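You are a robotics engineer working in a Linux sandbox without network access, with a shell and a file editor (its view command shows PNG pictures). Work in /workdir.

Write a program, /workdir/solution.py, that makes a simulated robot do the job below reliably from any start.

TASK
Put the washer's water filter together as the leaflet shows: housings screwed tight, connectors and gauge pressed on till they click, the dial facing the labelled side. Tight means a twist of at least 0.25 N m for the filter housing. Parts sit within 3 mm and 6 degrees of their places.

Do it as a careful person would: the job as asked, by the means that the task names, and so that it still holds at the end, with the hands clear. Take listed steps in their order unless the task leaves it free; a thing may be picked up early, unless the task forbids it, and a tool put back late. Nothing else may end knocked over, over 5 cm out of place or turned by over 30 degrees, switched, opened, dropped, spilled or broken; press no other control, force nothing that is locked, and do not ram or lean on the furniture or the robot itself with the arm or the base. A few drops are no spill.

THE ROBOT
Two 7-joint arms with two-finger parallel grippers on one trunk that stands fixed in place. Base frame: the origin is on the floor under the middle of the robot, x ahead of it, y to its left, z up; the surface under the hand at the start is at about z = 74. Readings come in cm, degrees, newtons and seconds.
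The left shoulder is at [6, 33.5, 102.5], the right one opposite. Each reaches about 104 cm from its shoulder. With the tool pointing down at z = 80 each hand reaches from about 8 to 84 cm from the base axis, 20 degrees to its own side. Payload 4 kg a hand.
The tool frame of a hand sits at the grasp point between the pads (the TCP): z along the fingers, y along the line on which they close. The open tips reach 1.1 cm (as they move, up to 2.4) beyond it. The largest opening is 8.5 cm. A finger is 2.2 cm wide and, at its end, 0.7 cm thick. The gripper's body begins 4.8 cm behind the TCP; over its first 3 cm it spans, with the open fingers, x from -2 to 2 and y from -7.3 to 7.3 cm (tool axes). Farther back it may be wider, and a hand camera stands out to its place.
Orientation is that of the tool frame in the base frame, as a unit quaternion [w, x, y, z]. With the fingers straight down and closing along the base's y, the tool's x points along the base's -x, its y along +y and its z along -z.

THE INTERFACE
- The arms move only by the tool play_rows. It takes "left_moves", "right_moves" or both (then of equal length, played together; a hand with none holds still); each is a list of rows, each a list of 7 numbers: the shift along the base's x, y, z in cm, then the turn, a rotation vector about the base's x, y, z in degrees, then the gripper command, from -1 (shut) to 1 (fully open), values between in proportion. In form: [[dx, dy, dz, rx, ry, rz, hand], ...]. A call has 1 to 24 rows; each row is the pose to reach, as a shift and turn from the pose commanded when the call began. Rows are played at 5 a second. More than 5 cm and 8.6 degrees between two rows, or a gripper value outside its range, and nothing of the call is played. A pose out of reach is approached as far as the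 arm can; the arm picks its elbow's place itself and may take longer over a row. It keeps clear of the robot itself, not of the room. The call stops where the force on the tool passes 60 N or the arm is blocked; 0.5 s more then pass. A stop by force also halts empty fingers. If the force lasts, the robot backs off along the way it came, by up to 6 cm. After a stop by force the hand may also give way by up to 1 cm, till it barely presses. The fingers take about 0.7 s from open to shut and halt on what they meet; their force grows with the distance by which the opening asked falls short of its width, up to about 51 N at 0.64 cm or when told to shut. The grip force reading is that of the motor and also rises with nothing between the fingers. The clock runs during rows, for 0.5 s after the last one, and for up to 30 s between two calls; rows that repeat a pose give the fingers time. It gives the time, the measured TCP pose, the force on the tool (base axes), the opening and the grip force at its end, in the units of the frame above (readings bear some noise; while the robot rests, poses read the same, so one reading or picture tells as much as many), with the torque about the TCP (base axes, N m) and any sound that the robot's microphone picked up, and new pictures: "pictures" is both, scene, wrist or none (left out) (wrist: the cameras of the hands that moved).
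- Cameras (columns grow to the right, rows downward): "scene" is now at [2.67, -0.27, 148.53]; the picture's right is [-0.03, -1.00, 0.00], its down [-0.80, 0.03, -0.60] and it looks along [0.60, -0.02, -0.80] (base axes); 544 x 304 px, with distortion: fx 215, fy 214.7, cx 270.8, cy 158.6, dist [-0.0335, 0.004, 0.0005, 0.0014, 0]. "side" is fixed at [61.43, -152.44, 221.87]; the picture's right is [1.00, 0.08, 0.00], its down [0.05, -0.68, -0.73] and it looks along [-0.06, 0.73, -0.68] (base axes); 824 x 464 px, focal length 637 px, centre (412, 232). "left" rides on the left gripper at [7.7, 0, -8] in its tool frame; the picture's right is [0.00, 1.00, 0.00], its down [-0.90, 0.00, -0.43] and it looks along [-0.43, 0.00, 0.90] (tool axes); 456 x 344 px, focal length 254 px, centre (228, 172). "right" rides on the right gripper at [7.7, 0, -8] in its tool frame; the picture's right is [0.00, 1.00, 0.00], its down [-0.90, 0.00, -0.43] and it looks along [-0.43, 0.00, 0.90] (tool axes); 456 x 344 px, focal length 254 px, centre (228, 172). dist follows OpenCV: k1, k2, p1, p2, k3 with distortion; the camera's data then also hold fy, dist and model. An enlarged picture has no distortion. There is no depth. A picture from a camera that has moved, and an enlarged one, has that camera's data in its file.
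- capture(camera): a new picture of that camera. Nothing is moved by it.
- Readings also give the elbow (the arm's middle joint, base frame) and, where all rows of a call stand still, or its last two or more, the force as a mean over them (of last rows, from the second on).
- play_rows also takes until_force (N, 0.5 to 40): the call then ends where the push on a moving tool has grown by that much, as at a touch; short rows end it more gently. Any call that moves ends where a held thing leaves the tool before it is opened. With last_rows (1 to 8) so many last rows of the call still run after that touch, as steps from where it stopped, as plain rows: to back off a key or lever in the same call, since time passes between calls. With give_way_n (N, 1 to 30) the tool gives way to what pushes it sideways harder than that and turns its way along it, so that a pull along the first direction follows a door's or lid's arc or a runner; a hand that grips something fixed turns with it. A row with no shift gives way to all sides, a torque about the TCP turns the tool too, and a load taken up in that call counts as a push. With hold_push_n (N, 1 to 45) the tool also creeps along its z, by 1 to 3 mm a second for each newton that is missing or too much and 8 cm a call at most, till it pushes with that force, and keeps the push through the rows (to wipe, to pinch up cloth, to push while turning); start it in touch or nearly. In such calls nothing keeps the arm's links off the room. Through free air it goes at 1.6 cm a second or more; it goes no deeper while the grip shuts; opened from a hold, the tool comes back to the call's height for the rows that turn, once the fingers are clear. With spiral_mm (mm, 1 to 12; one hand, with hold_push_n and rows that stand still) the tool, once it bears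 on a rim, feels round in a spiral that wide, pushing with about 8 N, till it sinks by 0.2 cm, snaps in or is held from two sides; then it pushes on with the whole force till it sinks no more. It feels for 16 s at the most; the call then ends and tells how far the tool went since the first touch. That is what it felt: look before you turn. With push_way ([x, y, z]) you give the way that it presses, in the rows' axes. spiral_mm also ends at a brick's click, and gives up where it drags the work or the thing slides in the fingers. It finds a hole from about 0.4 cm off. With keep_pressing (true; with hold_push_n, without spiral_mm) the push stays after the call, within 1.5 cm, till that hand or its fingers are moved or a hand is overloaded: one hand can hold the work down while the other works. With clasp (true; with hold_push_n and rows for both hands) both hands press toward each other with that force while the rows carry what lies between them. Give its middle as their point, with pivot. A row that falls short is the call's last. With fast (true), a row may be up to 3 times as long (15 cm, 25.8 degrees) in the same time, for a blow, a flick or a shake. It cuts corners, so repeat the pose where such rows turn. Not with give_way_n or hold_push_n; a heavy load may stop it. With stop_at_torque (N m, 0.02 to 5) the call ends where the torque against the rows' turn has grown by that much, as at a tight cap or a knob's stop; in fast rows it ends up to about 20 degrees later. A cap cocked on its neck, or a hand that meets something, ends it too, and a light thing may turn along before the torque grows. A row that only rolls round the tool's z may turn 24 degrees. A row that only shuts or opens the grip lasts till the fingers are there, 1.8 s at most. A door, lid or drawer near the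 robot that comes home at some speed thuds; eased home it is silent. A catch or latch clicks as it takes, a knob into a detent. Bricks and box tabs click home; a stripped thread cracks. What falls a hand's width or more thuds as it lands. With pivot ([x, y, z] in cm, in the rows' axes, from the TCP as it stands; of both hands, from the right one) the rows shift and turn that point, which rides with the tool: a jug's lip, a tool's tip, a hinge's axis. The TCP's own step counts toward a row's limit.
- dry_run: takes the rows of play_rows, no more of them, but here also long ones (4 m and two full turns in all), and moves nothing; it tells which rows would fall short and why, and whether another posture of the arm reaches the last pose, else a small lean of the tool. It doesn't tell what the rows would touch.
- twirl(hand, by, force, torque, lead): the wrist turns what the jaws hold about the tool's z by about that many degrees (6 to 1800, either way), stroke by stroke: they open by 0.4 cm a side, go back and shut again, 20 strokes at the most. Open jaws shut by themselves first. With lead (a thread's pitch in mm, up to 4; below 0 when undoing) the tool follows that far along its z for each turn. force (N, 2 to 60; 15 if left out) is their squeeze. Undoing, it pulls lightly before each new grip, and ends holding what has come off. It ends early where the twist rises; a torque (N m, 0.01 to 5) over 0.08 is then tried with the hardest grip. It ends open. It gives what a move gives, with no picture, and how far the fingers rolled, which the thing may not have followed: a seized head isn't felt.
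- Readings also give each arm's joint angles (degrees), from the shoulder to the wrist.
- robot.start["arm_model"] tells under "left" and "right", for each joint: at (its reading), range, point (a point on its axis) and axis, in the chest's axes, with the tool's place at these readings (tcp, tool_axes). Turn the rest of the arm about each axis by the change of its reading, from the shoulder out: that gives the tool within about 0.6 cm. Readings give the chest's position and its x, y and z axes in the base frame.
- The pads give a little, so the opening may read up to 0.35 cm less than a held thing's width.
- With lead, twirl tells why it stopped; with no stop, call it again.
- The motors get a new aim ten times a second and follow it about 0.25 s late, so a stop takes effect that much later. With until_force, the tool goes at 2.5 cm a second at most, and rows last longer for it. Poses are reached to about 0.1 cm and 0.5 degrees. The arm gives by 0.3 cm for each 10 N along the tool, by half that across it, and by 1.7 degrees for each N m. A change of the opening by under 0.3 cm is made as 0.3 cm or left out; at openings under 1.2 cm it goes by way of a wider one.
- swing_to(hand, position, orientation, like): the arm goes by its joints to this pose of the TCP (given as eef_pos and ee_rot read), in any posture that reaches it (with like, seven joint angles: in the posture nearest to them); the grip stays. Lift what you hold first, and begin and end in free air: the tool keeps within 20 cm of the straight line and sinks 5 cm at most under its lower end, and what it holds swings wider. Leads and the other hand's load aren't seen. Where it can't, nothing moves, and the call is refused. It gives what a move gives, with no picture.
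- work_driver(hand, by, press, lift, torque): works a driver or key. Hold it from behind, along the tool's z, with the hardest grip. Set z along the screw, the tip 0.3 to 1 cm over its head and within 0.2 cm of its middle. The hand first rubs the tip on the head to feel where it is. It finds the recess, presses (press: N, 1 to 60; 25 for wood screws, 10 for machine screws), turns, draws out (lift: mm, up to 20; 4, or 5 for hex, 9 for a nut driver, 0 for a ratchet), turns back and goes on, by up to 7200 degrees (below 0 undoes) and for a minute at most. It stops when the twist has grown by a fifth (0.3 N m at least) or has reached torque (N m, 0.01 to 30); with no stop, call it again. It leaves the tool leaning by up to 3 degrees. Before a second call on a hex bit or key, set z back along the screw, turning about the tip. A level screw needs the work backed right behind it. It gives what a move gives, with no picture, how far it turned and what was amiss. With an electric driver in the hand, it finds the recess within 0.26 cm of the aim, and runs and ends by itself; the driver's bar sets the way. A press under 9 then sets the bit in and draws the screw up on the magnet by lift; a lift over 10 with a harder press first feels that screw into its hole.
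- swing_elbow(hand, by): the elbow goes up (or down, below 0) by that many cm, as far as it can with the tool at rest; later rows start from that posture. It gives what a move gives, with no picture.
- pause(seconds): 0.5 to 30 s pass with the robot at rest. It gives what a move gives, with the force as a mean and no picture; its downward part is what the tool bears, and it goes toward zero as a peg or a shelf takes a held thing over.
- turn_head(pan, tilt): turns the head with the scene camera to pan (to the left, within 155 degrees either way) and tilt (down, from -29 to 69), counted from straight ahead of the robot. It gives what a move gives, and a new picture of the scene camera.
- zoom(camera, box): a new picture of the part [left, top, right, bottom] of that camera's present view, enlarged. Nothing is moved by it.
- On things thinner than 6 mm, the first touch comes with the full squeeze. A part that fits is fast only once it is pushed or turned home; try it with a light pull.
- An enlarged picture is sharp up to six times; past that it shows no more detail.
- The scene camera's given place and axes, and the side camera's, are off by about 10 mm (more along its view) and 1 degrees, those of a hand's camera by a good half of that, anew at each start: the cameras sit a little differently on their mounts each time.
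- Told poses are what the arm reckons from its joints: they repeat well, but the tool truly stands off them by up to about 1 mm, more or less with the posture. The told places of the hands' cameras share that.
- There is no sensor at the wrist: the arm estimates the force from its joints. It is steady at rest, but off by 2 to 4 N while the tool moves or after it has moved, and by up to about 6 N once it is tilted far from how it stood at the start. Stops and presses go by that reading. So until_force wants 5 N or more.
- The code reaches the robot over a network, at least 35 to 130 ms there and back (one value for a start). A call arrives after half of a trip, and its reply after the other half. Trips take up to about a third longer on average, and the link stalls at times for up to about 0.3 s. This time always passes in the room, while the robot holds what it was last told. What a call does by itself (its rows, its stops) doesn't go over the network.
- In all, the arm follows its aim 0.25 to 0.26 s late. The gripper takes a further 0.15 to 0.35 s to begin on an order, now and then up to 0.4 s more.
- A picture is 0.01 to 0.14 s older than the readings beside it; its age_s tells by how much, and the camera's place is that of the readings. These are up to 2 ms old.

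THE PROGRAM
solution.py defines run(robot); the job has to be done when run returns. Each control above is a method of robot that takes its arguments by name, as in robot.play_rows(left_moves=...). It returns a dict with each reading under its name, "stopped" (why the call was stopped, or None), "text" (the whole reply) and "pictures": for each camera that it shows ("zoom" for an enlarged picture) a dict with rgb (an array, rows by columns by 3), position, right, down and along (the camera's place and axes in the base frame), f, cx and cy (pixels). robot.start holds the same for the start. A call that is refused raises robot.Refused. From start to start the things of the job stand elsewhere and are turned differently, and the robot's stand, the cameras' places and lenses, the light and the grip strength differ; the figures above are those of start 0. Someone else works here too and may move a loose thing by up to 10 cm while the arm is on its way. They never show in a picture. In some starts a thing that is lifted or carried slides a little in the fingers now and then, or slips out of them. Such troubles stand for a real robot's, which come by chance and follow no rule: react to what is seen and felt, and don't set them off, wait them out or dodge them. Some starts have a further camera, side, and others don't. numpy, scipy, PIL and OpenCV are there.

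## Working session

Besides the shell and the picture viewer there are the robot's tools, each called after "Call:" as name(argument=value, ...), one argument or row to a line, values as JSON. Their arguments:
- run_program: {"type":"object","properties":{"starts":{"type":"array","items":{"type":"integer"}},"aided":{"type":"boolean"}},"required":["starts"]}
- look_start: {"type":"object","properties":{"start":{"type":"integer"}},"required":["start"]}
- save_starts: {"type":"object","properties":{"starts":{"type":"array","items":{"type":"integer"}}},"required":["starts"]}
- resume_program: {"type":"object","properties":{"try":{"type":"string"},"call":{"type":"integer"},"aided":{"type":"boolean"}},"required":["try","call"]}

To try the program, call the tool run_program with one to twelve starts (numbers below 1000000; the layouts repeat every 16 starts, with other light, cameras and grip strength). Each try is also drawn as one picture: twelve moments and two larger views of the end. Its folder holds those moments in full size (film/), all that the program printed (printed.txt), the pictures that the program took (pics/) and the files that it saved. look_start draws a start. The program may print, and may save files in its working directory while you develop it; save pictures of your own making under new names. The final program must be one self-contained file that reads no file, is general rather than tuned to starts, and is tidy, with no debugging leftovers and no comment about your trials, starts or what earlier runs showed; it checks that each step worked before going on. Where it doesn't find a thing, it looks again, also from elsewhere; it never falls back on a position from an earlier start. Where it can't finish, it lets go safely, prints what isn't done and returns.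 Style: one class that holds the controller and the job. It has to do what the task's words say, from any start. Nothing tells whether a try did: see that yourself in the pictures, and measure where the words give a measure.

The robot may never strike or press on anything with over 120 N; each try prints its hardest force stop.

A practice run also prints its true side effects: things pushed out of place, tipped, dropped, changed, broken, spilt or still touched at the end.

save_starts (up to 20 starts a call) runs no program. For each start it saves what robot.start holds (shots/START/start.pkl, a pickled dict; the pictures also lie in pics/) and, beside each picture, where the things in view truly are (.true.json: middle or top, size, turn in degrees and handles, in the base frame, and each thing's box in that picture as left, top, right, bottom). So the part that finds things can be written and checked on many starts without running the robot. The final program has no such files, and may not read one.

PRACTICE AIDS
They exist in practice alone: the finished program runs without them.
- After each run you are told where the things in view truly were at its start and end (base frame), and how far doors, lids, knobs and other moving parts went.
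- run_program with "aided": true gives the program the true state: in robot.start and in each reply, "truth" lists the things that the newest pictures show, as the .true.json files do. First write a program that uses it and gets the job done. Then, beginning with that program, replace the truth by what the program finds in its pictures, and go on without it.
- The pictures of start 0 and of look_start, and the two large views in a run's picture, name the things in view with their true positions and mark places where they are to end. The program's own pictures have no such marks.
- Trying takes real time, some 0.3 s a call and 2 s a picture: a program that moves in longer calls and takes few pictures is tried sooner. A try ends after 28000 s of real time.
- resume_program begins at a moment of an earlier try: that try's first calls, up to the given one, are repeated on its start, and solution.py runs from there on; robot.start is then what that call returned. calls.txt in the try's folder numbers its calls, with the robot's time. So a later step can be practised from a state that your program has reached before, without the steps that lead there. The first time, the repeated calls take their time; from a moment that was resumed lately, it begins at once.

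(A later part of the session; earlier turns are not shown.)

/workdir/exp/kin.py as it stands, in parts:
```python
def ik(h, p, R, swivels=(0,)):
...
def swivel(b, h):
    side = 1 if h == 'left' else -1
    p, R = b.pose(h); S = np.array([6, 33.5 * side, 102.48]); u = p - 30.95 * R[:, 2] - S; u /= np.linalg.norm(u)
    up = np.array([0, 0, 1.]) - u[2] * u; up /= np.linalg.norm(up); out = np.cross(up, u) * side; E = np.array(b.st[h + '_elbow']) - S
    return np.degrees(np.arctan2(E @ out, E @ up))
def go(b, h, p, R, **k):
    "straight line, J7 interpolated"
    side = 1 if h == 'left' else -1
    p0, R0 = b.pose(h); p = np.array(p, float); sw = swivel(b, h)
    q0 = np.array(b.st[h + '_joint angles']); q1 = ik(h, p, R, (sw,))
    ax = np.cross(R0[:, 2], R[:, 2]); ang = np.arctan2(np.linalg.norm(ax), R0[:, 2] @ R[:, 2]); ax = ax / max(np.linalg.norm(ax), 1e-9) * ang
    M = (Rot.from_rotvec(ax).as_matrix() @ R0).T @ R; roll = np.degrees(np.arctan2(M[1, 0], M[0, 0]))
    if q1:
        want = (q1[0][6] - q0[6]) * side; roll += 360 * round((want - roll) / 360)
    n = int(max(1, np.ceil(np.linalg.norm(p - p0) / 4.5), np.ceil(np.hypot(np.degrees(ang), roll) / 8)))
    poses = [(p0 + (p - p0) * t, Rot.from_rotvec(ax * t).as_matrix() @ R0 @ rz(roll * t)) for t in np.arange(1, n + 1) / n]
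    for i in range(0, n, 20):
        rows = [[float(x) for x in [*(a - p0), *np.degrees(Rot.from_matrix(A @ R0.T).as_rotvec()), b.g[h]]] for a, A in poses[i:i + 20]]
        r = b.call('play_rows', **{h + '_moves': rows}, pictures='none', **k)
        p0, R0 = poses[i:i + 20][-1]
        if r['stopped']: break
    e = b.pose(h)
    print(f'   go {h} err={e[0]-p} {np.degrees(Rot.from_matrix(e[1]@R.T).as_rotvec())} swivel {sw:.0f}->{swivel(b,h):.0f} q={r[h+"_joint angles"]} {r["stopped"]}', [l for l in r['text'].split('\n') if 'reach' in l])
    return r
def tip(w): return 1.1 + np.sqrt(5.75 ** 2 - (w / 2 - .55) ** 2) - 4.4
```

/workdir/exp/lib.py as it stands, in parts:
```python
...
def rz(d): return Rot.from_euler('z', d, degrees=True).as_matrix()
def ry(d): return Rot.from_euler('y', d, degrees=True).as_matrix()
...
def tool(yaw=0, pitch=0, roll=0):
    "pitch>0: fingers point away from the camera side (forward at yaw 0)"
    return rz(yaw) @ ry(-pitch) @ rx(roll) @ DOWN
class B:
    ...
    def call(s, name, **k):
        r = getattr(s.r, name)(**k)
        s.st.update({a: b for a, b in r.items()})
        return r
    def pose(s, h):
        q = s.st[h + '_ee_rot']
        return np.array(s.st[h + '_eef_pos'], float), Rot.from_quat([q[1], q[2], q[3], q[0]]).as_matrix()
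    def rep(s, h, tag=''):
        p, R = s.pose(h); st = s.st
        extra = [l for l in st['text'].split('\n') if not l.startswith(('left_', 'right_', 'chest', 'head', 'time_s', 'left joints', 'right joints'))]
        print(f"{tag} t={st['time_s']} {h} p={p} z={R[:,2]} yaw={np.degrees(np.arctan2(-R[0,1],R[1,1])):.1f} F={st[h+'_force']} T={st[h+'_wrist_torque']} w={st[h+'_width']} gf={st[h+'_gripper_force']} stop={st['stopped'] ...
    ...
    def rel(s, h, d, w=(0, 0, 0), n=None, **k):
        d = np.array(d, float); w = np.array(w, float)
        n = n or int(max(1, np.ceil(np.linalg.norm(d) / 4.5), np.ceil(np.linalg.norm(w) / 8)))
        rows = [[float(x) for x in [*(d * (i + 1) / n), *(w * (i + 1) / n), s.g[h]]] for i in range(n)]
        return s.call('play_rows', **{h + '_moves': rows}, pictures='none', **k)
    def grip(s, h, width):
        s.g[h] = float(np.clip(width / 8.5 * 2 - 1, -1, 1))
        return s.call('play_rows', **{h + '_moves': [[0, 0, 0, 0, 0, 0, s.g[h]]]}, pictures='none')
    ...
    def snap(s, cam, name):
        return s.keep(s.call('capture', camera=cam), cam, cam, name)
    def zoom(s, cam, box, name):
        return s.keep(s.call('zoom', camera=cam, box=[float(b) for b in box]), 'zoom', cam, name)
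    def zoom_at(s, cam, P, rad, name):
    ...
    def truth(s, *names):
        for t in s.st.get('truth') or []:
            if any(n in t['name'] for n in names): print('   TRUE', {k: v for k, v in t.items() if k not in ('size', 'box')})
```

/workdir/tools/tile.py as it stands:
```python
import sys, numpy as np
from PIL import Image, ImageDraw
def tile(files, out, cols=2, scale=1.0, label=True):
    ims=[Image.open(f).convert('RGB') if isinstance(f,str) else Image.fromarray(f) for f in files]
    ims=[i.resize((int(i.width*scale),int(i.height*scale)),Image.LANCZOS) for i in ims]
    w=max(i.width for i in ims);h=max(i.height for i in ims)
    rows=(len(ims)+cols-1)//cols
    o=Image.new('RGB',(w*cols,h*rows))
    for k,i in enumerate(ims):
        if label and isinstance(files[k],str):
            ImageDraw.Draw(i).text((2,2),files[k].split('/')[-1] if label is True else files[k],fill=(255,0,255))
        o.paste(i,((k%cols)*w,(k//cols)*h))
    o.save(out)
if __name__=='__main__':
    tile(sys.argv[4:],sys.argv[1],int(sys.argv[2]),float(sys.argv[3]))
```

```bash
cd /workdir; R=$(ls -d runs/* | tail -1); cut -c1-250 $R/printed.txt | sed "s/'name'://; s/'foot_top_z'/z/"; python3 tools/tile.py view/a.png 4 0.9 $R/ring_held.png $R/ring_over.png $R/ring_down.png $R/ring_done.png $R/cart_z.png $R/cart_held.png $R/cart_over.png $R/cart_done.png
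```

```text
   go left err=[ 0.05 -0.12 -0.04] [-0.13  0.09 -0.08] swivel 23->5 q=[-35.1, 7.4, -30.1, 99.1, 3.7, 74.6, 164.3] None []
   go right err=[-0.09  0.01 -0.04] [ 0.   -0.11  0.  ] swivel 37->32 q=[-9.3, 44.7, -47.5, 115.6, 50.1, 42.6, 110.2] None []
pre t=6.3 right p=[ 41.99 -18.04  75.65] z=[-0. -0. -1.] yaw=0.0 F=[-1.4, -0.5, -0.3] T=[0.08, -0.26, -0.01] w=8.51 gf=0.0 stop=None []
touch 8.5 expect 75.10 t=8.5 right p=[ 42.02 -18.    75.1 ] z=[-0.  0. -1.] yaw=-0.1 F=[-1.9, -0.9, 0.3] T=[0.17, -0.16, 0.0] w=8.51 gf=0.1 stop=stopped in row 8 (right hand): the force on the tool changed by as much as was asked; the commanded pose 
back t=9.3 right p=[ 41.98 -18.04  77.07] z=[-0.  0. -1.] yaw=-0.1 F=[-1.2, -0.3, -1.3] T=[-0.14, -0.16, -0.02] w=8.51 gf=0.2 stop=None []
pre t=11.2 right p=[ 41.99 -17.99  76.65] z=[-0.  0. -1.] yaw=-0.1 F=[-1.0, -0.7, -0.6] T=[-0.05, -0.25, -0.03] w=5.5 gf=0.1 stop=None []
touch 5.5 expect 76.01 t=13.6 right p=[ 42.03 -17.96  76.  ] z=[-0.  0. -1.] yaw=-0.1 F=[-1.1, -0.8, -0.7] T=[0.05, -0.04, 0.0] w=5.5 gf=0.1 stop=stopped in row 9 (right hand): the force on the tool changed by as much as was asked; the commanded pose
back t=14.3 right p=[ 42.08 -17.95  78.04] z=[ 0.  0. -1.] yaw=-0.1 F=[-0.1, -0.4, -0.3] T=[-0.02, 0.11, -0.09] w=5.5 gf=0.1 stop=None []
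pre t=16.4 right p=[ 42.03 -18.07  76.97] z=[-0. -0. -1.] yaw=0.3 F=[-0.1, -0.5, -0.2] T=[0.02, 0.04, -0.02] w=2.53 gf=0.0 stop=None []
touch 2.5 expect 76.41 t=18.7 right p=[ 42.   -18.    76.41] z=[-0. -0. -1.] yaw=0.3 F=[0.1, 0.0, 0.5] T=[-0.01, 0.07, -0.06] w=2.53 gf=0.2 stop=stopped in row 9 (right hand): the force on the tool changed by as much as was asked; the commanded pose 
back t=19.5 right p=[ 41.99 -18.07  78.4 ] z=[ 0.  0. -1.] yaw=0.3 F=[-0.7, 0.1, -1.0] T=[-0.05, 0.08, -0.21] w=2.53 gf=0.1 stop=None []
   go right err=[ 0.02 -0.01  0.03] [ 0.06 -0.15 -0.28] swivel 32->28 q=[-0.4, 39.5, -43.2, 89.9, 29.5, 62.3, 84.6] None []
   go right err=[-0.12  0.05 -0.12] [-0.08  0.08  0.16] swivel 28->26 q=[14.7, 62.5, -27.2, 43.6, 24.5, 78.0, 56.7] None []
   go right err=[ 0.1  -0.06  0.03] [-0.16 -0.   -0.16] swivel 26->25 q=[14.5, 67.4, -25.7, 47.5, 25.4, 69.4, 55.3] None []
 t=26.2 right p=[67.6  -6.76 77.11] z=[-0. -0. -1.] yaw=-90.2 F=[-0.7, 0.3, 0.3] T=[-0.08, -0.18, -0.04] w=6.75 gf=0.0 stop=None []
grip 5.7 t=27.4 right p=[67.6  -6.75 77.09] z=[-0. -0. -1.] yaw=-90.3 F=[-1.0, 0.5, 0.4] T=[-0.13, -0.21, -0.03] w=5.7 gf=0.1 stop=None []
   TRUE { 'sealing ring', 'centre': [67.5, 10.7, 75.4], 'yaw': -90.0, 'tilt': 0, z: [75.2, 75.7]}
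   TRUE { 'sealing ring', 'centre': [67.5, 2.0, 75.4], 'yaw': -90.0, 'tilt': 0, z: [75.2, 75.7]}
   TRUE { 'sealing ring', 'centre': [67.5, -6.7, 75.4], 'yaw': -90.0, 'tilt': 0, z: [75.2, 75.7]}
grip 5.35 t=28.7 right p=[67.6  -6.75 77.09] z=[-0. -0. -1.] yaw=-90.3 F=[-1.0, 0.4, 0.3] T=[-0.12, -0.22, -0.03] w=5.41 gf=1.0 stop=None []
   TRUE { 'sealing ring', 'centre': [67.5, 10.7, 75.4], 'yaw': -90.0, 'tilt': 0, z: [75.2, 75.7]}
   TRUE { 'sealing ring', 'centre': [67.5, 2.0, 75.4], 'yaw': -90.0, 'tilt': 0, z: [75.2, 75.7]}
   TRUE { 'sealing ring', 'centre': [67.6, -6.7, 75.5], 'yaw': -90.0, 'tilt': 0, z: [75.2, 75.7]}
 t=30.4 right p=[67.57 -6.71 83.99] z=[-0. -0. -1.] yaw=-90.3 F=[-0.9, -0.6, 0.0] T=[0.01, -0.08, -0.03] w=5.38 gf=0.1 stop=None []
   TRUE { 'sealing ring', 'centre': [67.5, 10.7, 75.4], 'yaw': -90.0, 'tilt': 0, z: [75.2, 75.7]}
   TRUE { 'sealing ring', 'centre': [67.5, 2.0, 75.4], 'yaw': -90.0, 'tilt': 0, z: [75.2, 75.7]}
   TRUE { 'sealing ring', 'centre': [67.6, -6.7, 75.4], 'yaw': -85.0, 'tilt': 0, z: [75.2, 75.7]}
   go right err=[-0.03  0.    0.12] [ 0.24 -0.41  0.16] swivel 25->22 q=[7.3, 46.9, -29.4, 81.7, 25.1, 57.6, 47.8] None []
   go right err=[ 0.09 -0.07  0.02] [0.16 0.49 0.08] swivel 22->22 q=[8.1, 51.7, -27.5, 82.7, 26.7, 52.6, 47.0] None []
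 t=35.4 right p=[ 56.09 -11.27  78.9 ] z=[-0.01  0.   -1.  ] yaw=-89.9 F=[-1.9, 0.3, -2.2] T=[-0.11, -0.34, 0.0] w=5.38 gf=0.1 stop=None []
 t=38.6 right p=[ 56.06 -11.21  88.82] z=[-0.01  0.   -1.  ] yaw=-89.9 F=[-0.6, 0.4, -0.4] T=[-0.13, 0.01, -0.06] w=6.88 gf=0.0 stop=None []
   TRUE { 'sealing ring', 'centre': [67.5, 10.7, 75.4], 'yaw': -90.0, 'tilt': 0, z: [75.2, 75.7]}
   TRUE { 'sealing ring', 'centre': [67.5, 2.0, 75.4], 'yaw': -90.0, 'tilt': 0, z: [75.2, 75.7]}
   TRUE { 'sealing ring', 'centre': [67.6, -6.7, 75.4], 'yaw': -85.0, 'tilt': 0, z: [75.2, 75.7]}
   go right err=[-0.05  0.03  0.06] [-0.    0.16  0.32] swivel 22->23 q=[-2.5, 41.4, -31.5, 69.8, 21.0, 74.4, 62.1] None []
   go right err=[0.   0.07 0.01] [-0.08 -0.08 -0.32] swivel 23->23 q=[-13.5, 42.6, -30.7, 67.3, 21.0, 75.3, 74.0] None []
   go right err=[ 0.03 -0.08 -0.02] [-0.08 -0.24  0.08] swivel 23->23 q=[-13.8, 51.2, -28.9, 77.9, 26.8, 57.3, 69.7] None []
cart grip t=45.8 right p=[ 62.54 -31.59  81.49] z=[ 0. -0. -1.] yaw=-89.9 F=[-1.2, 0.7, 0.1] T=[-0.12, -0.09, -0.04] w=3.78 gf=51.3 stop=None []
 t=47.7 right p=[ 62.52 -31.62  93.44] z=[ 0. -0. -1.] yaw=-89.9 F=[-0.6, -0.4, -1.3] T=[-0.03, -0.08, -0.09] w=3.78 gf=50.7 stop=None []
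   TRUE { 'resin cartridge', 'centre': [62.5, -31.5, 89.9], 'yaw': -56.0, 'tilt': 0, z: [85.9, 93.9]}
   go right err=[ 0.08 -0.13  0.1 ] [ 0.   -0.16 -0.16] swivel 23->22 q=[6.9, 41.6, -30.8, 75.2, 21.4, 68.8, 50.9] None []
   go right err=[-0.07  0.05 -0.02] [-0.16  0.32 -0.16] swivel 22->22 q=[7.5, 44.3, -29.7, 78.2, 22.7, 63.7, 49.6] None []
   TRUE { 'resin cartridge', 'centre': [55.9, -11.0, 84.5], 'yaw': -54.0, 'tilt': 1, z: [80.4, 88.5]}
cart down t=54.3 right p=[ 56.03 -11.19  85.82] z=[-0.   -0.01 -1.  ] yaw=-90.2 F=[-0.5, -1.4, 0.4] T=[-0.2, -0.26, -0.01] w=3.71 gf=50.7 stop=stopped in row 12 (right hand): the force on the tool changed by as much as was asked; the commanded pose n
   TRUE { 'resin cartridge', 'centre': [56.0, -11.1, 82.3], 'yaw': -53.0, 'tilt': 1, z: [78.3, 86.4]}
   TRUE { 'sealing ring', 'centre': [67.5, 10.7, 75.4], 'yaw': -90.0, 'tilt': 0, z: [75.2, 75.7]}
   TRUE { 'sealing ring', 'centre': [67.5, 2.0, 75.4], 'yaw': -90.0, 'tilt': 0, z: [75.2, 75.7]}
   TRUE { 'sealing ring', 'centre': [67.6, -6.7, 75.4], 'yaw': -85.0, 'tilt': 0, z: [75.2, 75.7]}
   TRUE { 'resin cartridge', 'centre': [56.0, -11.2, 82.3], 'yaw': -53.0, 'tilt': 0, z: [78.3, 86.3]}
```

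View /workdir/view/a.png

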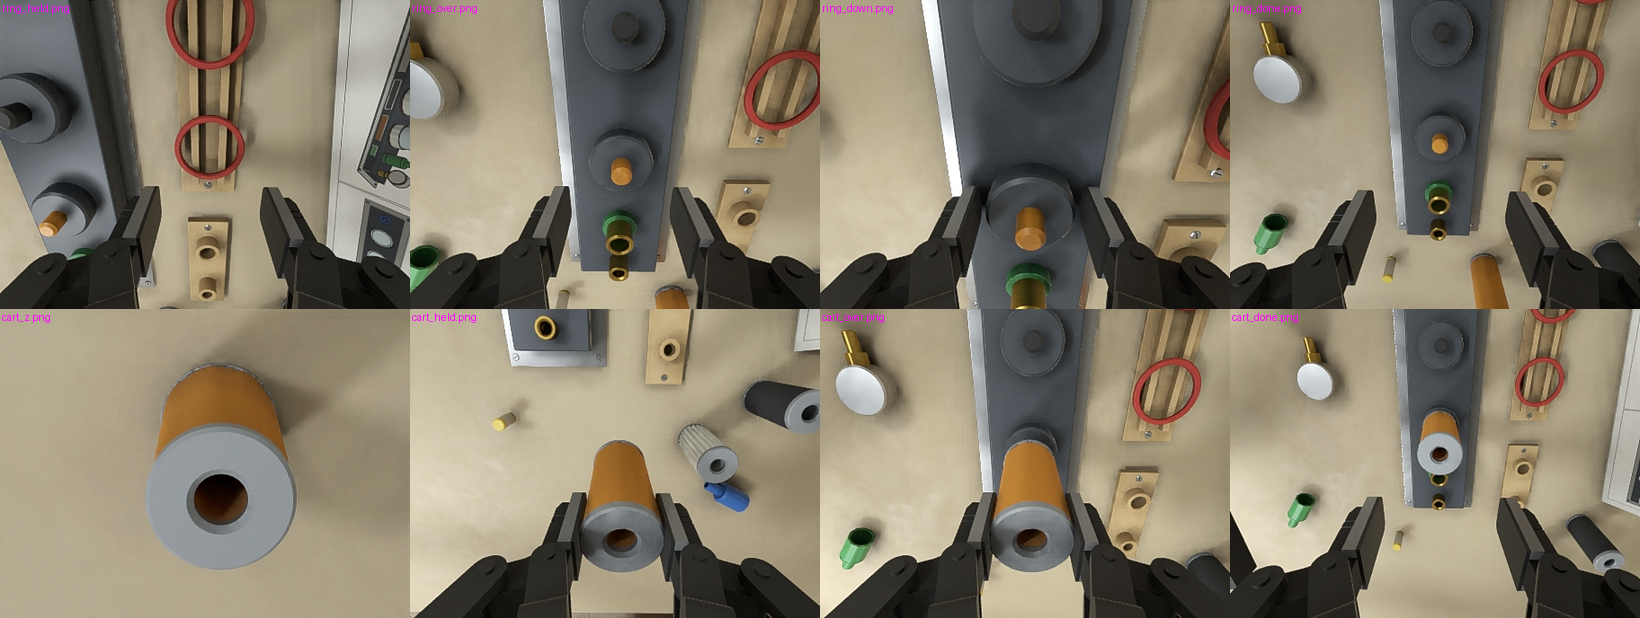

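```bash
cd /workdir; cat >> exp/lib.py <<'EOF'
_log = open('log.txt', 'w')
def print(*a):
    _log.write(' '.join(str(x) for x in a) + '\n'); _log.flush()
def _truth(s, *names, near=None):
    for t in s.st.get('truth') or []:
        if any(n in t['name'] for n in names) and (near is None or np.linalg.norm(np.array(t['centre'][:2]) - near[:2]) < 5):
            print('   TRUE', t['name'], t['centre'], t['size'], 'yaw', t['yaw'], 'tilt', t['tilt'], {k: v for k, v in t.items() if k not in ('name', 'centre', 'size', 'yaw', 'tilt', 'box', 'foot_top_z')})
B.truth = _truth
def _rep(s, h, tag=''):
    p, R = s.pose(h); st = s.st
    extra = [l[:260] for l in st['text'].split('\n') if not l.startswith(('left_', 'right_', 'chest', 'head', 'time_s', 'left joints', 'right joints'))]
    print(f"{tag} t={st['time_s']} p={p} z={R[:,2]} yaw={np.degrees(np.arctan2(-R[0,1],R[1,1])):.1f} F={st[h+'_force']} T={st[h+'_wrist_torque']} w={st[h+'_width']} gf={st[h+'_gripper_force']}", *extra)
B.rep = _rep
EOF
sed -i "s/^    print(f'   go {h} err=.*/    if r['stopped'] or 'reach' in r['text'] or np.linalg.norm(e[0]-p)>.4: b.rep(h, f'GO err={e[0]-p} q={r[h+\"_joint angles\"]}')/" exp/kin.py
cat > exp/e4.py <<'EOF'
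def run(robot):
    b = B(robot); h = 'right'
    go(b, 'left', [40, 38, 105], tool(20))
    b.snap('scene', 's0')
    b.grip(h, 6.8)
    R = tool(-90); go(b, h, [60, -12, 92], R)
    for d in (.02, .02, .05, .05, .1, -.05, -.05, -.1, .2, 0, 0, 2, 0, -2, 0):
        b.rel(h, [d, d, d]); print(d, b.pose(h)[0])
    go(b, h, [67.5, -6.7, 85], R)
    go(b, h, [67.5, -6.7, 74.9 + tip(5.4)], R); b.rep(h)
    for w in (5.6, 5.2, 4.8, 4.4):
        b.grip(h, w); b.rep(h, f'grip {w}'); b.truth('ring', near=b.pose(h)[0]); b.snap(h, f'g{w}')
    b.grip(h, 6.8); b.truth('ring', near=b.pose(h)[0]); b.grip(h, 5.0); b.rep(h)
    b.rel(h, [0, 0, 7]); b.rep(h); b.truth('ring', near=b.pose(h)[0]); b.snap(h, 'ring_held')
    go(b, h, [56, -11.2, 84], R); b.snap(h, 'ring_over'); b.truth('ring', near=b.pose(h)[0])
    go(b, h, [56, -11.2, 76.8 + tip(5.0)], R, until_force=6); b.rep(h); b.snap(h, 'ring_down'); b.truth('ring', near=b.pose(h)[0])
    b.grip(h, 6.8); b.rel(h, [0, 0, 10]); b.rep(h); b.snap(h, 'ring_done'); b.truth('ring', near=b.pose(h)[0])
    b.grip(h, 2.5); R = tool(-90)
    go(b, h, [67.5 - 2.5, 2, 85], R); go(b, h, [67.5 - 2.5, 2, 75 + tip(0)], R); b.grip(h, 0); b.rep(h, 'wall'); b.truth('ring', near=b.pose(h)[0])
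    b.rel(h, [0, 0, 7]); b.rep(h); b.truth('ring', near=b.pose(h)[0]); b.snap(h, 'wall_held')
    b.zoom('side', [330, 130, 520, 330], 'side')
EOF
cat exp/lib.py exp/kin.py exp/e4.py > solution.py
```

```text
(no output)
```

Call:
run_program(
  starts=[0],
  aided=true,
)

```text
start 0: the program ran to its end; ended at 46 s after 47 calls; force stops 0; side effects: ut filter ring1 is still touched; picture: runs/006_start0/film.png
truly, at the start (base frame, cm): sealing ring middle [67.5, 10.7, 75.4], turned -90.0 degrees; sediment cartridge middle [72.0, -33.7, 78.0], turned 159.0 degrees; sealing ring middle [67.5, 2.0, 75.4], turned -90.0 degrees; carbon cartridge middle [78.9, -28.6, 78.0], turned -29.0 degrees; sealing ring middle [67.5, -6.7, 75.4], turned -90.0 degrees; resin cartridge middle [62.5, -31.5, 78.0], turned -56.0 degrees; mesh strainer middle [49.5, -31.3, 75.6], turned 34.0 degrees; filter housing middle [40.3, 6.8, 76.8], turned 65.0 degrees; filter housing middle [58.2, 25.2, 76.8], turned -79.0 degrees; filter housing middle [73.2, 33.5, 76.8], turned 87.0 degrees; inlet connector middle [77.0, -41.1, 75.4], turned 151.0 degrees; outlet connector middle [34.4, -26.0, 75.4], turned -124.0 degrees; pressure gauge middle [41.5, -5.4, 75.0], turned 3.0 degrees; leaflet middle [86.5, -1.4, 87.3], turned -79.0 degrees
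truly, at the end (base frame, cm): sealing ring middle [67.5, 10.7, 75.4], turned -90.0 degrees; sediment cartridge middle [72.0, -33.7, 78.0], turned 159.0 degrees; sealing ring middle [67.3, 2.0, 82.3], turned -92.0 degrees; carbon cartridge middle [78.9, -28.6, 78.0], turned -29.0 degrees; sealing ring middle [62.4, -6.6, 74.8], turned -98.0 degrees; resin cartridge middle [62.5, -31.5, 78.0], turned -56.0 degrees; mesh strainer middle [49.5, -31.3, 75.6], turned 34.0 degrees; filter housing middle [40.3, 6.8, 76.8], turned 65.0 degrees; filter housing middle [58.2, 25.2, 76.8], turned -79.0 degrees; filter housing middle [73.2, 33.5, 76.8], turned 87.0 degrees; inlet connector middle [77.0, -41.1, 75.4], turned 151.0 degrees; outlet connector middle [34.4, -26.0, 75.4], turned -124.0 degrees; pressure gauge middle [41.5, -5.4, 75.0], turned 3.0 degrees; leaflet middle [86.5, -1.4, 87.3], turned -79.0 degrees
```

```bash
cd /workdir; R=$(ls -d runs/* | tail -1); cut -c1-250 $R/log.txt; python3 tools/tile.py view/a.png 4 0.8 $R/g5.2.png $R/g4.8.png $R/g4.4.png $R/ring_held.png $R/ring_over.png $R/ring_down.png $R/ring_done.png $R/wall_held.png
```

```text
0.02 [ 59.96 -12.01  92.01]
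0.02 [ 60.02 -12.01  92.01]
0.05 [ 60.07 -11.91  92.05]
0.05 [ 60.08 -11.91  92.14]
0.1 [ 60.22 -11.81  92.26]
-0.05 [ 60.2  -11.83  92.15]
-0.05 [ 60.13 -11.92  92.11]
-0.1 [ 60.05 -12.04  92.02]
0.2 [ 60.23 -11.8   92.19]
0 [ 60.22 -11.78  92.17]
0 [ 60.22 -11.78  92.18]
2 [62.23 -9.8  94.27]
0 [62.2  -9.79 94.23]
-2 [ 60.2  -11.73  92.24]
0 [ 60.24 -11.73  92.25]
 t=20.8 p=[67.51 -6.61 76.92] z=[-0.  0. -1.] yaw=-90.2 F=[-1.8, -0.3, 1.0] T=[0.03, -0.26, -0.05] w=6.85 gf=0.0
grip 5.6 t=21.9 p=[67.48 -6.63 76.9 ] z=[-0.  0. -1.] yaw=-90.2 F=[-1.6, -0.5, 0.2] T=[0.0, -0.28, -0.02] w=5.63 gf=0.1
   TRUE sealing ring [67.5, -6.7, 75.4] [5.5, 5.5, 0.5] yaw -90.0 tilt 0 {}
grip 5.2 t=23.2 p=[67.49 -6.63 76.91] z=[-0.  0. -1.] yaw=-90.2 F=[-1.7, -0.4, 0.2] T=[0.04, -0.31, -0.08] w=5.25 gf=0.1
   TRUE sealing ring [67.4, -6.7, 75.5] [5.5, 5.5, 0.5] yaw -90.0 tilt 0 {}
grip 4.8 t=24.6 p=[67.49 -6.63 76.92] z=[-0.  0. -1.] yaw=-90.2 F=[-1.9, -0.3, 0.8] T=[-0.05, -0.33, -0.05] w=4.64 gf=0.9
   TRUE sealing ring [67.5, -6.7, 75.4] [5.5, 5.5, 0.5] yaw -90.0 tilt 0 {}
grip 4.4 t=26.0 p=[67.48 -6.63 76.9 ] z=[-0.  0. -1.] yaw=-90.2 F=[-1.8, -0.3, 0.1] T=[-0.05, -0.29, -0.03] w=4.35 gf=0.2
   TRUE sealing ring [67.4, -6.7, 75.4] [5.5, 5.5, 0.5] yaw -90.0 tilt 0 {}
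   TRUE sealing ring [67.4, -6.7, 75.4] [5.5, 5.5, 0.5] yaw -90.0 tilt 0 {}
 t=28.5 p=[67.48 -6.74 76.92] z=[-0.  0. -1.] yaw=-90.2 F=[-1.6, -0.5, 0.0] T=[-0.02, -0.32, -0.03] w=4.96 gf=0.6
 t=29.4 p=[67.47 -6.69 83.93] z=[-0.    0.01 -1.  ] yaw=-90.1 F=[-1.2, -0.4, -0.3] T=[0.04, -0.16, 0.01] w=4.96 gf=0.1
   TRUE sealing ring [64.9, -6.7, 76.9] [5.5, 5.5, 0.5] yaw -90.0 tilt 112 {}
 t=35.1 p=[ 56.08 -11.27  78.99] z=[-0.   -0.01 -1.  ] yaw=-90.2 F=[-2.2, 0.4, -1.3] T=[-0.17, -0.26, 0.03] w=4.96 gf=0.1
 t=38.3 p=[ 56.03 -11.27  88.9 ] z=[-0.   -0.01 -1.  ] yaw=-90.2 F=[-1.4, 0.9, -0.6] T=[-0.2, -0.04, 0.06] w=6.88 gf=0.0
wall t=44.9 p=[65.12  1.91 77.57] z=[ 0. -0. -1.] yaw=-89.8 F=[-1.3, -1.0, 3.3] T=[-0.07, -0.36, -0.05] w=0.77 gf=50.7
   TRUE sealing ring [67.5, 1.9, 75.5] [5.5, 5.5, 0.5] yaw -92.0 tilt 3 {}
 t=46.0 p=[64.95  2.03 84.39] z=[-0. -0. -1.] yaw=-89.7 F=[-1.9, -0.4, -0.6] T=[0.04, -0.21, -0.02] w=0.77 gf=50.6
   TRUE sealing ring [67.3, 2.0, 82.3] [5.5, 5.5, 0.5] yaw -92.0 tilt 2 {}
```

View /workdir/view/a.png

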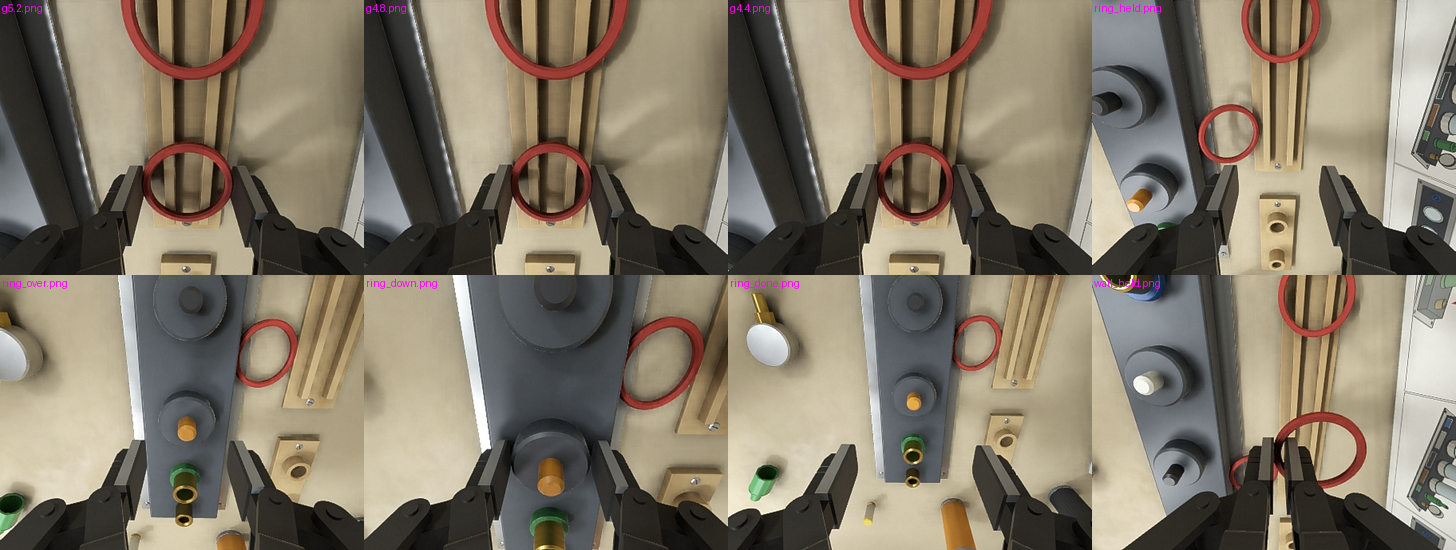

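```bash
cd /workdir
python3 - <<'EOF'
s=open('/workdir/exp/kin.py').read()
s=s.replace("p0, R0 = b.pose(h); p = np.array(p, float); sw = swivel(b, h)","p0, R0 = b.cmd(h); p = np.array(p, float); sw = swivel(b, h)")
s=s.replace("    e = b.pose(h)\n","    e = b.pose(h); b.c[h] = (p0, R0)\n")
s+='''
def _cmd(s, h):
    p, R = s.pose(h); c = s.c.get(h)
    if c is None or np.linalg.norm(c[0] - p) > .13 or np.degrees(Rot.from_matrix(c[1] @ R.T).magnitude()) > .6: return p, R
    return c[0] + .3 * (p - c[0]), c[1]
B.cmd = _cmd; B.c = {}
def frame(z, y):
    z = np.array(z, float); z /= np.linalg.norm(z); y = np.array(y, float); y -= z * (y @ z); y /= np.linalg.norm(y); return np.c_[np.cross(y, z), y, z]
def tpos(b, name, near):
    return min((t for t in b.st['truth'] if name in t['name']), key=lambda t: np.linalg.norm(np.array(t['centre'][:2]) - near[:2]))
Z = np.array([0, 0, 1.])
'''
open('/workdir/exp/kin.py','w').write(s)
EOF
cat > exp/e5.py <<'EOF'
def ring(b, h, src, dst, tilt, tag):
    R = tool(-90); b.grip(h, 2.0); src = np.array(src); dst = np.array(dst)
    off = np.array([2.36, 0, 0])
    go(b, h, src - off + [0, 0, 84], R); go(b, h, src - off + [0, 0, 75.27 + 2.45], R); b.grip(h, 0); b.rep(h, 'wall')
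    go(b, h, src - off + [0, 0, 84], R); b.truth('ring', near=src)
    T = ry(tilt); tipp = dst - off + [0, 0, 78.4] + [tilt * .01, 0, tilt * .012]; p = tipp + T @ [0, 0, 2.45]
    go(b, h, p + [0, 0, 3], T @ R); b.truth('ring', near=dst)
    go(b, h, p, T @ R, until_force=6); b.rep(h, 'down'); b.truth('ring', near=dst); b.snap(h, tag + 'down')
    b.grip(h, 1.5); b.rep(h, 'open'); b.truth('ring', near=dst)
    go(b, h, p + [0, 0, 6], R); b.truth('ring', near=dst); b.snap(h, tag + 'up')
def run(robot):
    b = B(robot); h = 'right'
    go(b, 'left', [40, 38, 105], tool(20))
    b.snap('scene', 's0')
    ring(b, h, [67.5, -6.7, 0], [56, -11.2, 0], 0, 'a')
    ring(b, h, [67.5, 2, 0], [56, -3, 0], 12, 'b')
    R = tool(-90); b.grip(h, 6)
    go(b, h, [62.5, -31.5, 92], R); go(b, h, [62.5, -31.5, 81.5], R); b.grip(h, 0)
    go(b, h, [62.5, -31.5, 92], R); go(b, h, [56, -11.2, 92], R); go(b, h, [56, -11.2, 88], R)
    go(b, h, [56, -11.2, 85], R, until_force=8); b.grip(h, 6); go(b, h, [56, -11.2, 98], R); go(b, h, [45, -35, 105], tool(-20))
    b.snap('scene', 's1'); b.truth('resin')
    h = 'left'
    a = rz(65) @ [1, 0, 0]; c = np.array([40.3, 6.8, 76.75]); G = c + a * 1.6
    R = frame(-a - Z, np.cross(a, Z)); 
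    if R[2, 0] < 0: R = R @ rz(180)
    print(ik(h, G, R, (10, 30)))
    go(b, h, G - R[:, 2] * 12 + [0, 0, 8], R); go(b, h, G - R[:, 2] * 8, R); b.snap(h, 'hpre'); go(b, h, G - R[:, 2] * .3, R); b.grip(h, 0); b.rep(h, 'housing grip'); b.truth('housing', near=c)
    go(b, h, G + [0, 0, 12], R); b.truth('housing', near=c); b.snap(h, 'hheld')
    T = Rot.from_rotvec(np.cross(a, Z) * np.pi / 2).as_matrix(); R2 = rz(200) @ T @ R
    spot = np.array([42, 8, 74 + 4.85 + 1.6]) - R2[:, 2] * .3
    print(R2, ik(h, spot, R2, (10, 30)))
    R2 = T @ R; print(R2, ik(h, spot, R2, (10, 30)))
EOF
cat exp/lib.py exp/kin.py exp/e5.py > solution.py
```

```text
(no output)
```

Call:
run_program(
  starts=[0],
  aided=true,
)

```text
start 0: the program ran to its end; ended at 59 s after 43 calls; force stops 0; side effects: ut filter bowl0 is still touched; picture: runs/007_start0/film.png
truly, at the start (base frame, cm): sealing ring middle [67.5, 10.7, 75.4], turned -90.0 degrees; sediment cartridge middle [72.0, -33.7, 78.0], turned 159.0 degrees; sealing ring middle [67.5, 2.0, 75.4], turned -90.0 degrees; carbon cartridge middle [78.9, -28.6, 78.0], turned -29.0 degrees; sealing ring middle [67.5, -6.7, 75.4], turned -90.0 degrees; resin cartridge middle [62.5, -31.5, 78.0], turned -56.0 degrees; mesh strainer middle [49.5, -31.3, 75.6], turned 34.0 degrees; filter housing middle [40.3, 6.8, 76.8], turned 65.0 degrees; filter housing middle [58.2, 25.2, 76.8], turned -79.0 degrees; filter housing middle [73.2, 33.5, 76.8], turned 87.0 degrees; inlet connector middle [77.0, -41.1, 75.4], turned 151.0 degrees; outlet connector middle [34.4, -26.0, 75.4], turned -124.0 degrees; pressure gauge middle [41.5, -5.4, 75.0], turned 3.0 degrees; leaflet middle [86.5, -1.4, 87.3], turned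 -79.0 degrees
truly, at the end (base frame, cm): sealing ring middle [67.5, 10.7, 75.4], turned -90.0 degrees; sediment cartridge middle [72.0, -33.7, 78.0], turned 159.0 degrees; sealing ring middle [55.9, -3.0, 76.9], turned -91.0 degrees; carbon cartridge middle [78.9, -28.6, 78.0], turned -29.0 degrees; sealing ring middle [56.0, -11.2, 76.9], turned -90.0 degrees; resin cartridge middle [56.0, -11.2, 82.3], turned -56.0 degrees; mesh strainer middle [49.5, -31.3, 75.6], turned 34.0 degrees; filter housing middle [40.1, 6.4, 88.4], turned 68.0 degrees; filter housing middle [58.2, 25.2, 76.8], turned -79.0 degrees; filter housing middle [73.2, 33.5, 76.8], turned 87.0 degrees; inlet connector middle [77.0, -41.1, 75.4], turned 151.0 degrees; outlet connector middle [34.4, -26.0, 75.4], turned -124.0 degrees; pressure gauge middle [41.5, -5.4, 75.0], turned 3.0 degrees
```

```bash
cd /workdir; R=$(ls -d runs/* | tail -1); cut -c1-250 $R/log.txt; tail -3 $R/calls.txt; python3 tools/tile.py view/a.png 3 0.8 $R/adown.png $R/aup.png $R/hpre.png $R/bdown.png $R/bup.png $R/hheld.png
```

```text
wall t=9.9 p=[65.11 -6.73 77.75] z=[-0.  0. -1.] yaw=-90.0 F=[-1.2, -1.1, 0.5] T=[0.12, -0.15, -0.09] w=0.77 gf=50.7
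   TRUE sealing ring [67.5, -6.7, 81.7] [5.5, 5.5, 0.5] yaw -91.0 tilt 0 {}
   TRUE sealing ring [56.0, -11.2, 81.6] [5.5, 5.5, 0.5] yaw -91.0 tilt 0 {}
down t=14.8 p=[ 53.71 -11.18  80.82] z=[-0. -0. -1.] yaw=-90.0 F=[-0.5, 0.6, -1.0] T=[-0.15, -0.03, 0.06] w=0.77 gf=50.6
   TRUE sealing ring [56.0, -11.2, 78.6] [5.5, 5.5, 0.5] yaw -91.0 tilt 0 {}
open t=16.1 p=[ 53.49 -11.17  80.83] z=[-0. -0. -1.] yaw=-89.8 F=[-3.9, -0.3, 0.4] T=[-0.07, 0.01, 0.06] w=1.54 gf=0.0
   TRUE sealing ring [56.0, -11.2, 76.9] [5.5, 5.5, 0.5] yaw -90.0 tilt 0 {}
   TRUE sealing ring [56.0, -11.2, 76.9] [5.5, 5.5, 0.5] yaw -90.0 tilt 0 {}
wall t=23.1 p=[65.13  1.94 77.78] z=[ 0.  0. -1.] yaw=-90.0 F=[-1.3, -0.4, 0.3] T=[-0.08, -0.08, 0.09] w=0.77 gf=50.7
   TRUE sealing ring [67.5, 2.0, 81.8] [5.5, 5.5, 0.5] yaw -92.0 tilt 1 {}
   TRUE sealing ring [56.1, -3.1, 81.3] [5.5, 5.5, 0.5] yaw -92.0 tilt 12 {}
GO err=[-0.09  0.06  0.57] q=[14.9, 59.8, -33.1, 61.6, 22.0, 75.2, 46.2] t=27.4 p=[54.18 -2.94 81.51] z=[-0.21 -0.   -0.98] yaw=-90.2 F=[-2.8, -0.1, 0.4] T=[-0.1, -0.23, -0.1] w=0.77 gf=51.2 stopped in row 1 (right hand): the force on the tool change
down t=27.4 p=[54.18 -2.94 81.51] z=[-0.21 -0.   -0.98] yaw=-90.2 F=[-2.8, -0.1, 0.4] T=[-0.1, -0.23, -0.1] w=0.77 gf=51.2 stopped in row 1 (right hand): the force on the tool changed by as much as was asked; the commanded pose now lies on the row's 
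   TRUE sealing ring [56.0, -3.0, 78.8] [5.5, 5.5, 0.5] yaw -92.0 tilt 12 {}
open t=29.2 p=[53.9  -2.93 81.63] z=[-0.21 -0.   -0.98] yaw=-89.7 F=[-7.5, -1.7, 2.5] T=[-0.16, -0.23, -0.13] w=1.47 gf=0.0
   TRUE sealing ring [56.0, -3.0, 78.7] [5.5, 5.5, 0.5] yaw -91.0 tilt 14 {}
   TRUE sealing ring [55.9, -3.0, 76.9] [5.5, 5.5, 0.5] yaw -91.0 tilt 0 {}
GO err=[0.06 0.01 0.79] q=[6.1, 46.4, -32.0, 80.0, 26.0, 61.0, 47.2] t=43.9 p=[ 56.06 -11.19  85.79] z=[ 0.  0. -1.] yaw=-90.0 F=[-1.5, -0.3, 0.5] T=[-0.12, -0.05, 0.02] w=3.78 gf=49.9 stopped in row 1 (right hand): the force on the tool changed by a
   TRUE resin cartridge [56.0, -11.2, 82.3] [3.8, 3.8, 8.0] yaw -56.0 tilt 0 {}
[array([ -1.4 ,  53.34, -12.45, 106.65, -46.98,  47.22, 148.24]), array([-16.19,  58.84, -35.6 , 106.65, -21.56,  36.92, 125.98])]
housing grip t=57.1 p=[41.13  8.56 77.01] z=[-0.3  -0.64 -0.71] yaw=65.1 F=[0.5, 1.9, -2.7] T=[-0.56, 0.24, 0.23] w=5.18 gf=50.5
   TRUE filter housing [40.4, 6.8, 76.8] [5.7, 5.7, 9.7] yaw 68.0 tilt 92 {}
   TRUE filter housing [40.1, 6.4, 88.4] [5.7, 5.7, 9.7] yaw 68.0 tilt 92 {}
[[ 0.06  1.   -0.06]
 [ 0.7  -0.09 -0.7 ]
 [-0.71 -0.   -0.71]] [array([ -4.9 ,  44.95, -14.23, 119.62, -68.41,  38.08, -27.01]), array([-22.02,  51.5 , -39.71, 119.62, -44.01,  21.87, -48.4 ])]
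[[-0.3  -0.91  0.3 ]
 [-0.64  0.42  0.64]
 [-0.71 -0.   -0.71]] [array([ 51.91,  53.77, -12.43,  90.11,  45.93,  76.24,  25.35]), array([ 38.8 ,  58.68, -35.82,  90.11,  59.23,  88.98,  15.56])]
41 57.1 s play_rows
42 59.1 s play_rows
43 59.1 s capture
```

View /workdir/view/a.png

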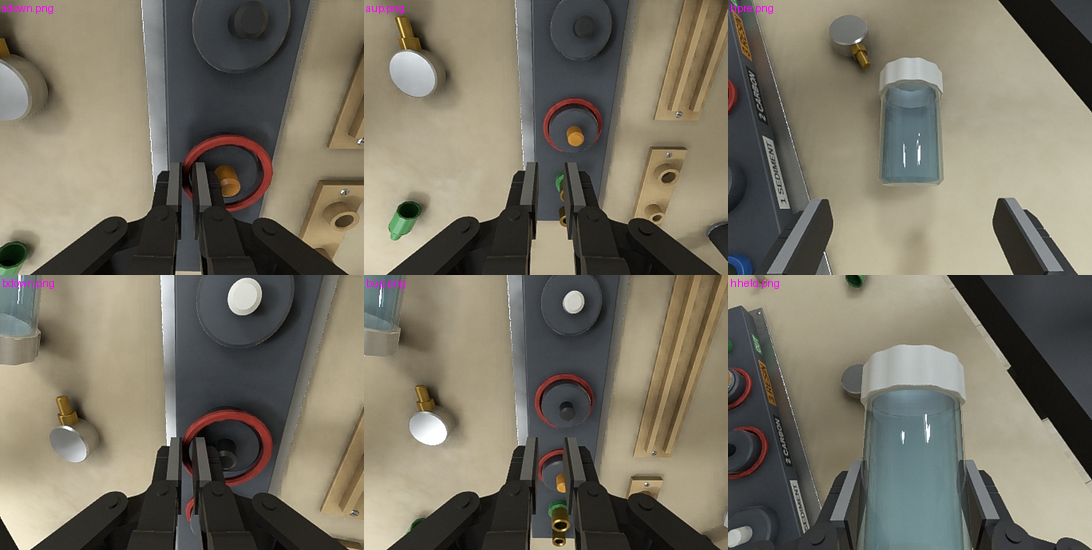

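```bash
cd /workdir; cat > exp/e6.py <<'EOF'
def run(robot):
    b = B(robot); h = 'left'; b.g[h] = -1
    b.call('pause', seconds=.5); b.snap('scene', 's0')
    p, R = b.pose(h)
    a = rz(68) @ Rot.from_euler('y', 2, degrees=True).as_matrix() @ [1, 0, 0]
    c = np.array(tpos(b, 'housing', p)['centre']); cl = R.T @ (c - p)
    T = Rot.from_rotvec(np.cross(a, Z) / np.linalg.norm(np.cross(a, Z)) * np.radians(92)).as_matrix(); R2 = rz(45) @ T @ R
    spot = np.array([42, 12, 74 + 4.85]); P = spot - R2 @ cl
    print(ik(h, P, R2, (10, 30)))
    go(b, h, P + [0, 0, 10], R2); b.truth('housing', near=spot); b.snap(h, 'upright')
    go(b, h, P + [0, 0, 1], R2); go(b, h, P - [0, 0, .5], R2, until_force=6); b.rep(h); b.truth('housing', near=spot)
    b.grip(h, 7.5); go(b, h, b.pose(h)[0] - R2[:, 2] * 9, R2); b.truth('housing', near=spot)
    R = tool(90); go(b, h, spot + [0, 0, 17], R); b.snap(h, 'stands'); b.zoom_at(h, spot, 8, 'stands_z')
    c = np.array(tpos(b, 'housing', spot)['centre'])
    go(b, h, [c[0], c[1], 82.7], R); b.grip(h, 0); b.rep(h, 'top grip')
    go(b, h, [c[0], c[1], 98], R); b.snap(h, 'topheld')
    go(b, h, [56, -11.2, 98], R); b.snap(h, 'over'); b.truth('housing', near=b.pose(h)[0])
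    go(b, h, [56, -11.2, 94], R, until_force=6); b.rep(h); 
    go(b, h, [56, -11.2, 88.5], R, until_force=6); b.rep(h); 
    go(b, h, [56, -11.2, 85], R, until_force=6); b.rep(h, 'down'); b.truth('housing', near=b.pose(h)[0]); b.snap(h, 'down'); print(b.st['left_joint angles'])
    for i in range(8):
        b.call('twirl', hand=h, by=120, force=40, torque=0.5, lead=3); b.rep(h, 'twirl'); b.truth('housing', near=b.pose(h)[0]); print(b.st['left_joint angles'])
    b.g[h] = b.st['left_width'] / 4.25 - 1
    b.grip(h, 7); go(b, h, b.pose(h)[0] + [0, 0, 10], b.pose(h)[1]); b.snap(h, 'done'); b.truth('housing', 'ring', 'resin', near=b.pose(h)[0])
    b.zoom('side', [370, 180, 520, 330], 'side')
EOF
cat exp/lib.py exp/kin.py exp/e6.py > solution.py
```

```text
(no output)
```

Call:
resume_program(
  try="007_start0",
  call=43,
  aided=true,
)

```text
start 0: the program ran to its end; ended at 216 s after 33 calls; force stops 0; side effects: none; picture: runs/008_start0/film.png
truly, at the start (base frame, cm): sealing ring middle [67.5, 10.7, 75.4], turned -90.0 degrees; sediment cartridge middle [72.0, -33.7, 78.0], turned 159.0 degrees; sealing ring middle [67.5, 2.0, 75.4], turned -90.0 degrees; carbon cartridge middle [78.9, -28.6, 78.0], turned -29.0 degrees; sealing ring middle [67.5, -6.7, 75.4], turned -90.0 degrees; resin cartridge middle [62.5, -31.5, 78.0], turned -56.0 degrees; mesh strainer middle [49.5, -31.3, 75.6], turned 34.0 degrees; filter housing middle [40.3, 6.8, 76.8], turned 65.0 degrees; filter housing middle [58.2, 25.2, 76.8], turned -79.0 degrees; filter housing middle [73.2, 33.5, 76.8], turned 87.0 degrees; inlet connector middle [77.0, -41.1, 75.4], turned 151.0 degrees; outlet connector middle [34.4, -26.0, 75.4], turned -124.0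 degrees; pressure gauge middle [41.5, -5.4, 75.0], turned 3.0 degrees; leaflet middle [86.5, -1.4, 87.3], turned -79.0 degrees
truly, at the end (base frame, cm): sealing ring middle [67.5, 10.7, 75.4], turned -90.0 degrees; sediment cartridge middle [72.0, -33.7, 78.0], turned 159.0 degrees; sealing ring middle [55.9, -3.0, 76.9], turned -91.0 degrees; carbon cartridge middle [78.9, -28.6, 78.0], turned -29.0 degrees; sealing ring middle [56.0, -11.2, 76.9], turned -90.0 degrees; resin cartridge middle [56.0, -11.2, 82.3], turned -56.0 degrees; mesh strainer middle [49.5, -31.3, 75.6], turned 34.0 degrees; filter housing middle [56.0, -11.2, 82.1], turned 52.0 degrees; filter housing middle [58.2, 25.2, 76.8], turned -79.0 degrees; filter housing middle [73.2, 33.5, 76.8], turned 87.0 degrees; inlet connector middle [77.0, -41.1, 75.4], turned 151.0 degrees; outlet connector middle [34.4, -26.0, 75.4], turned -124.0 degrees; pressure gauge middle [41.5, -5.4, 75.0], turned 3.0 degrees; leaflet middle [86.5, -1.4, 87.3], turned -79.0 degrees
```

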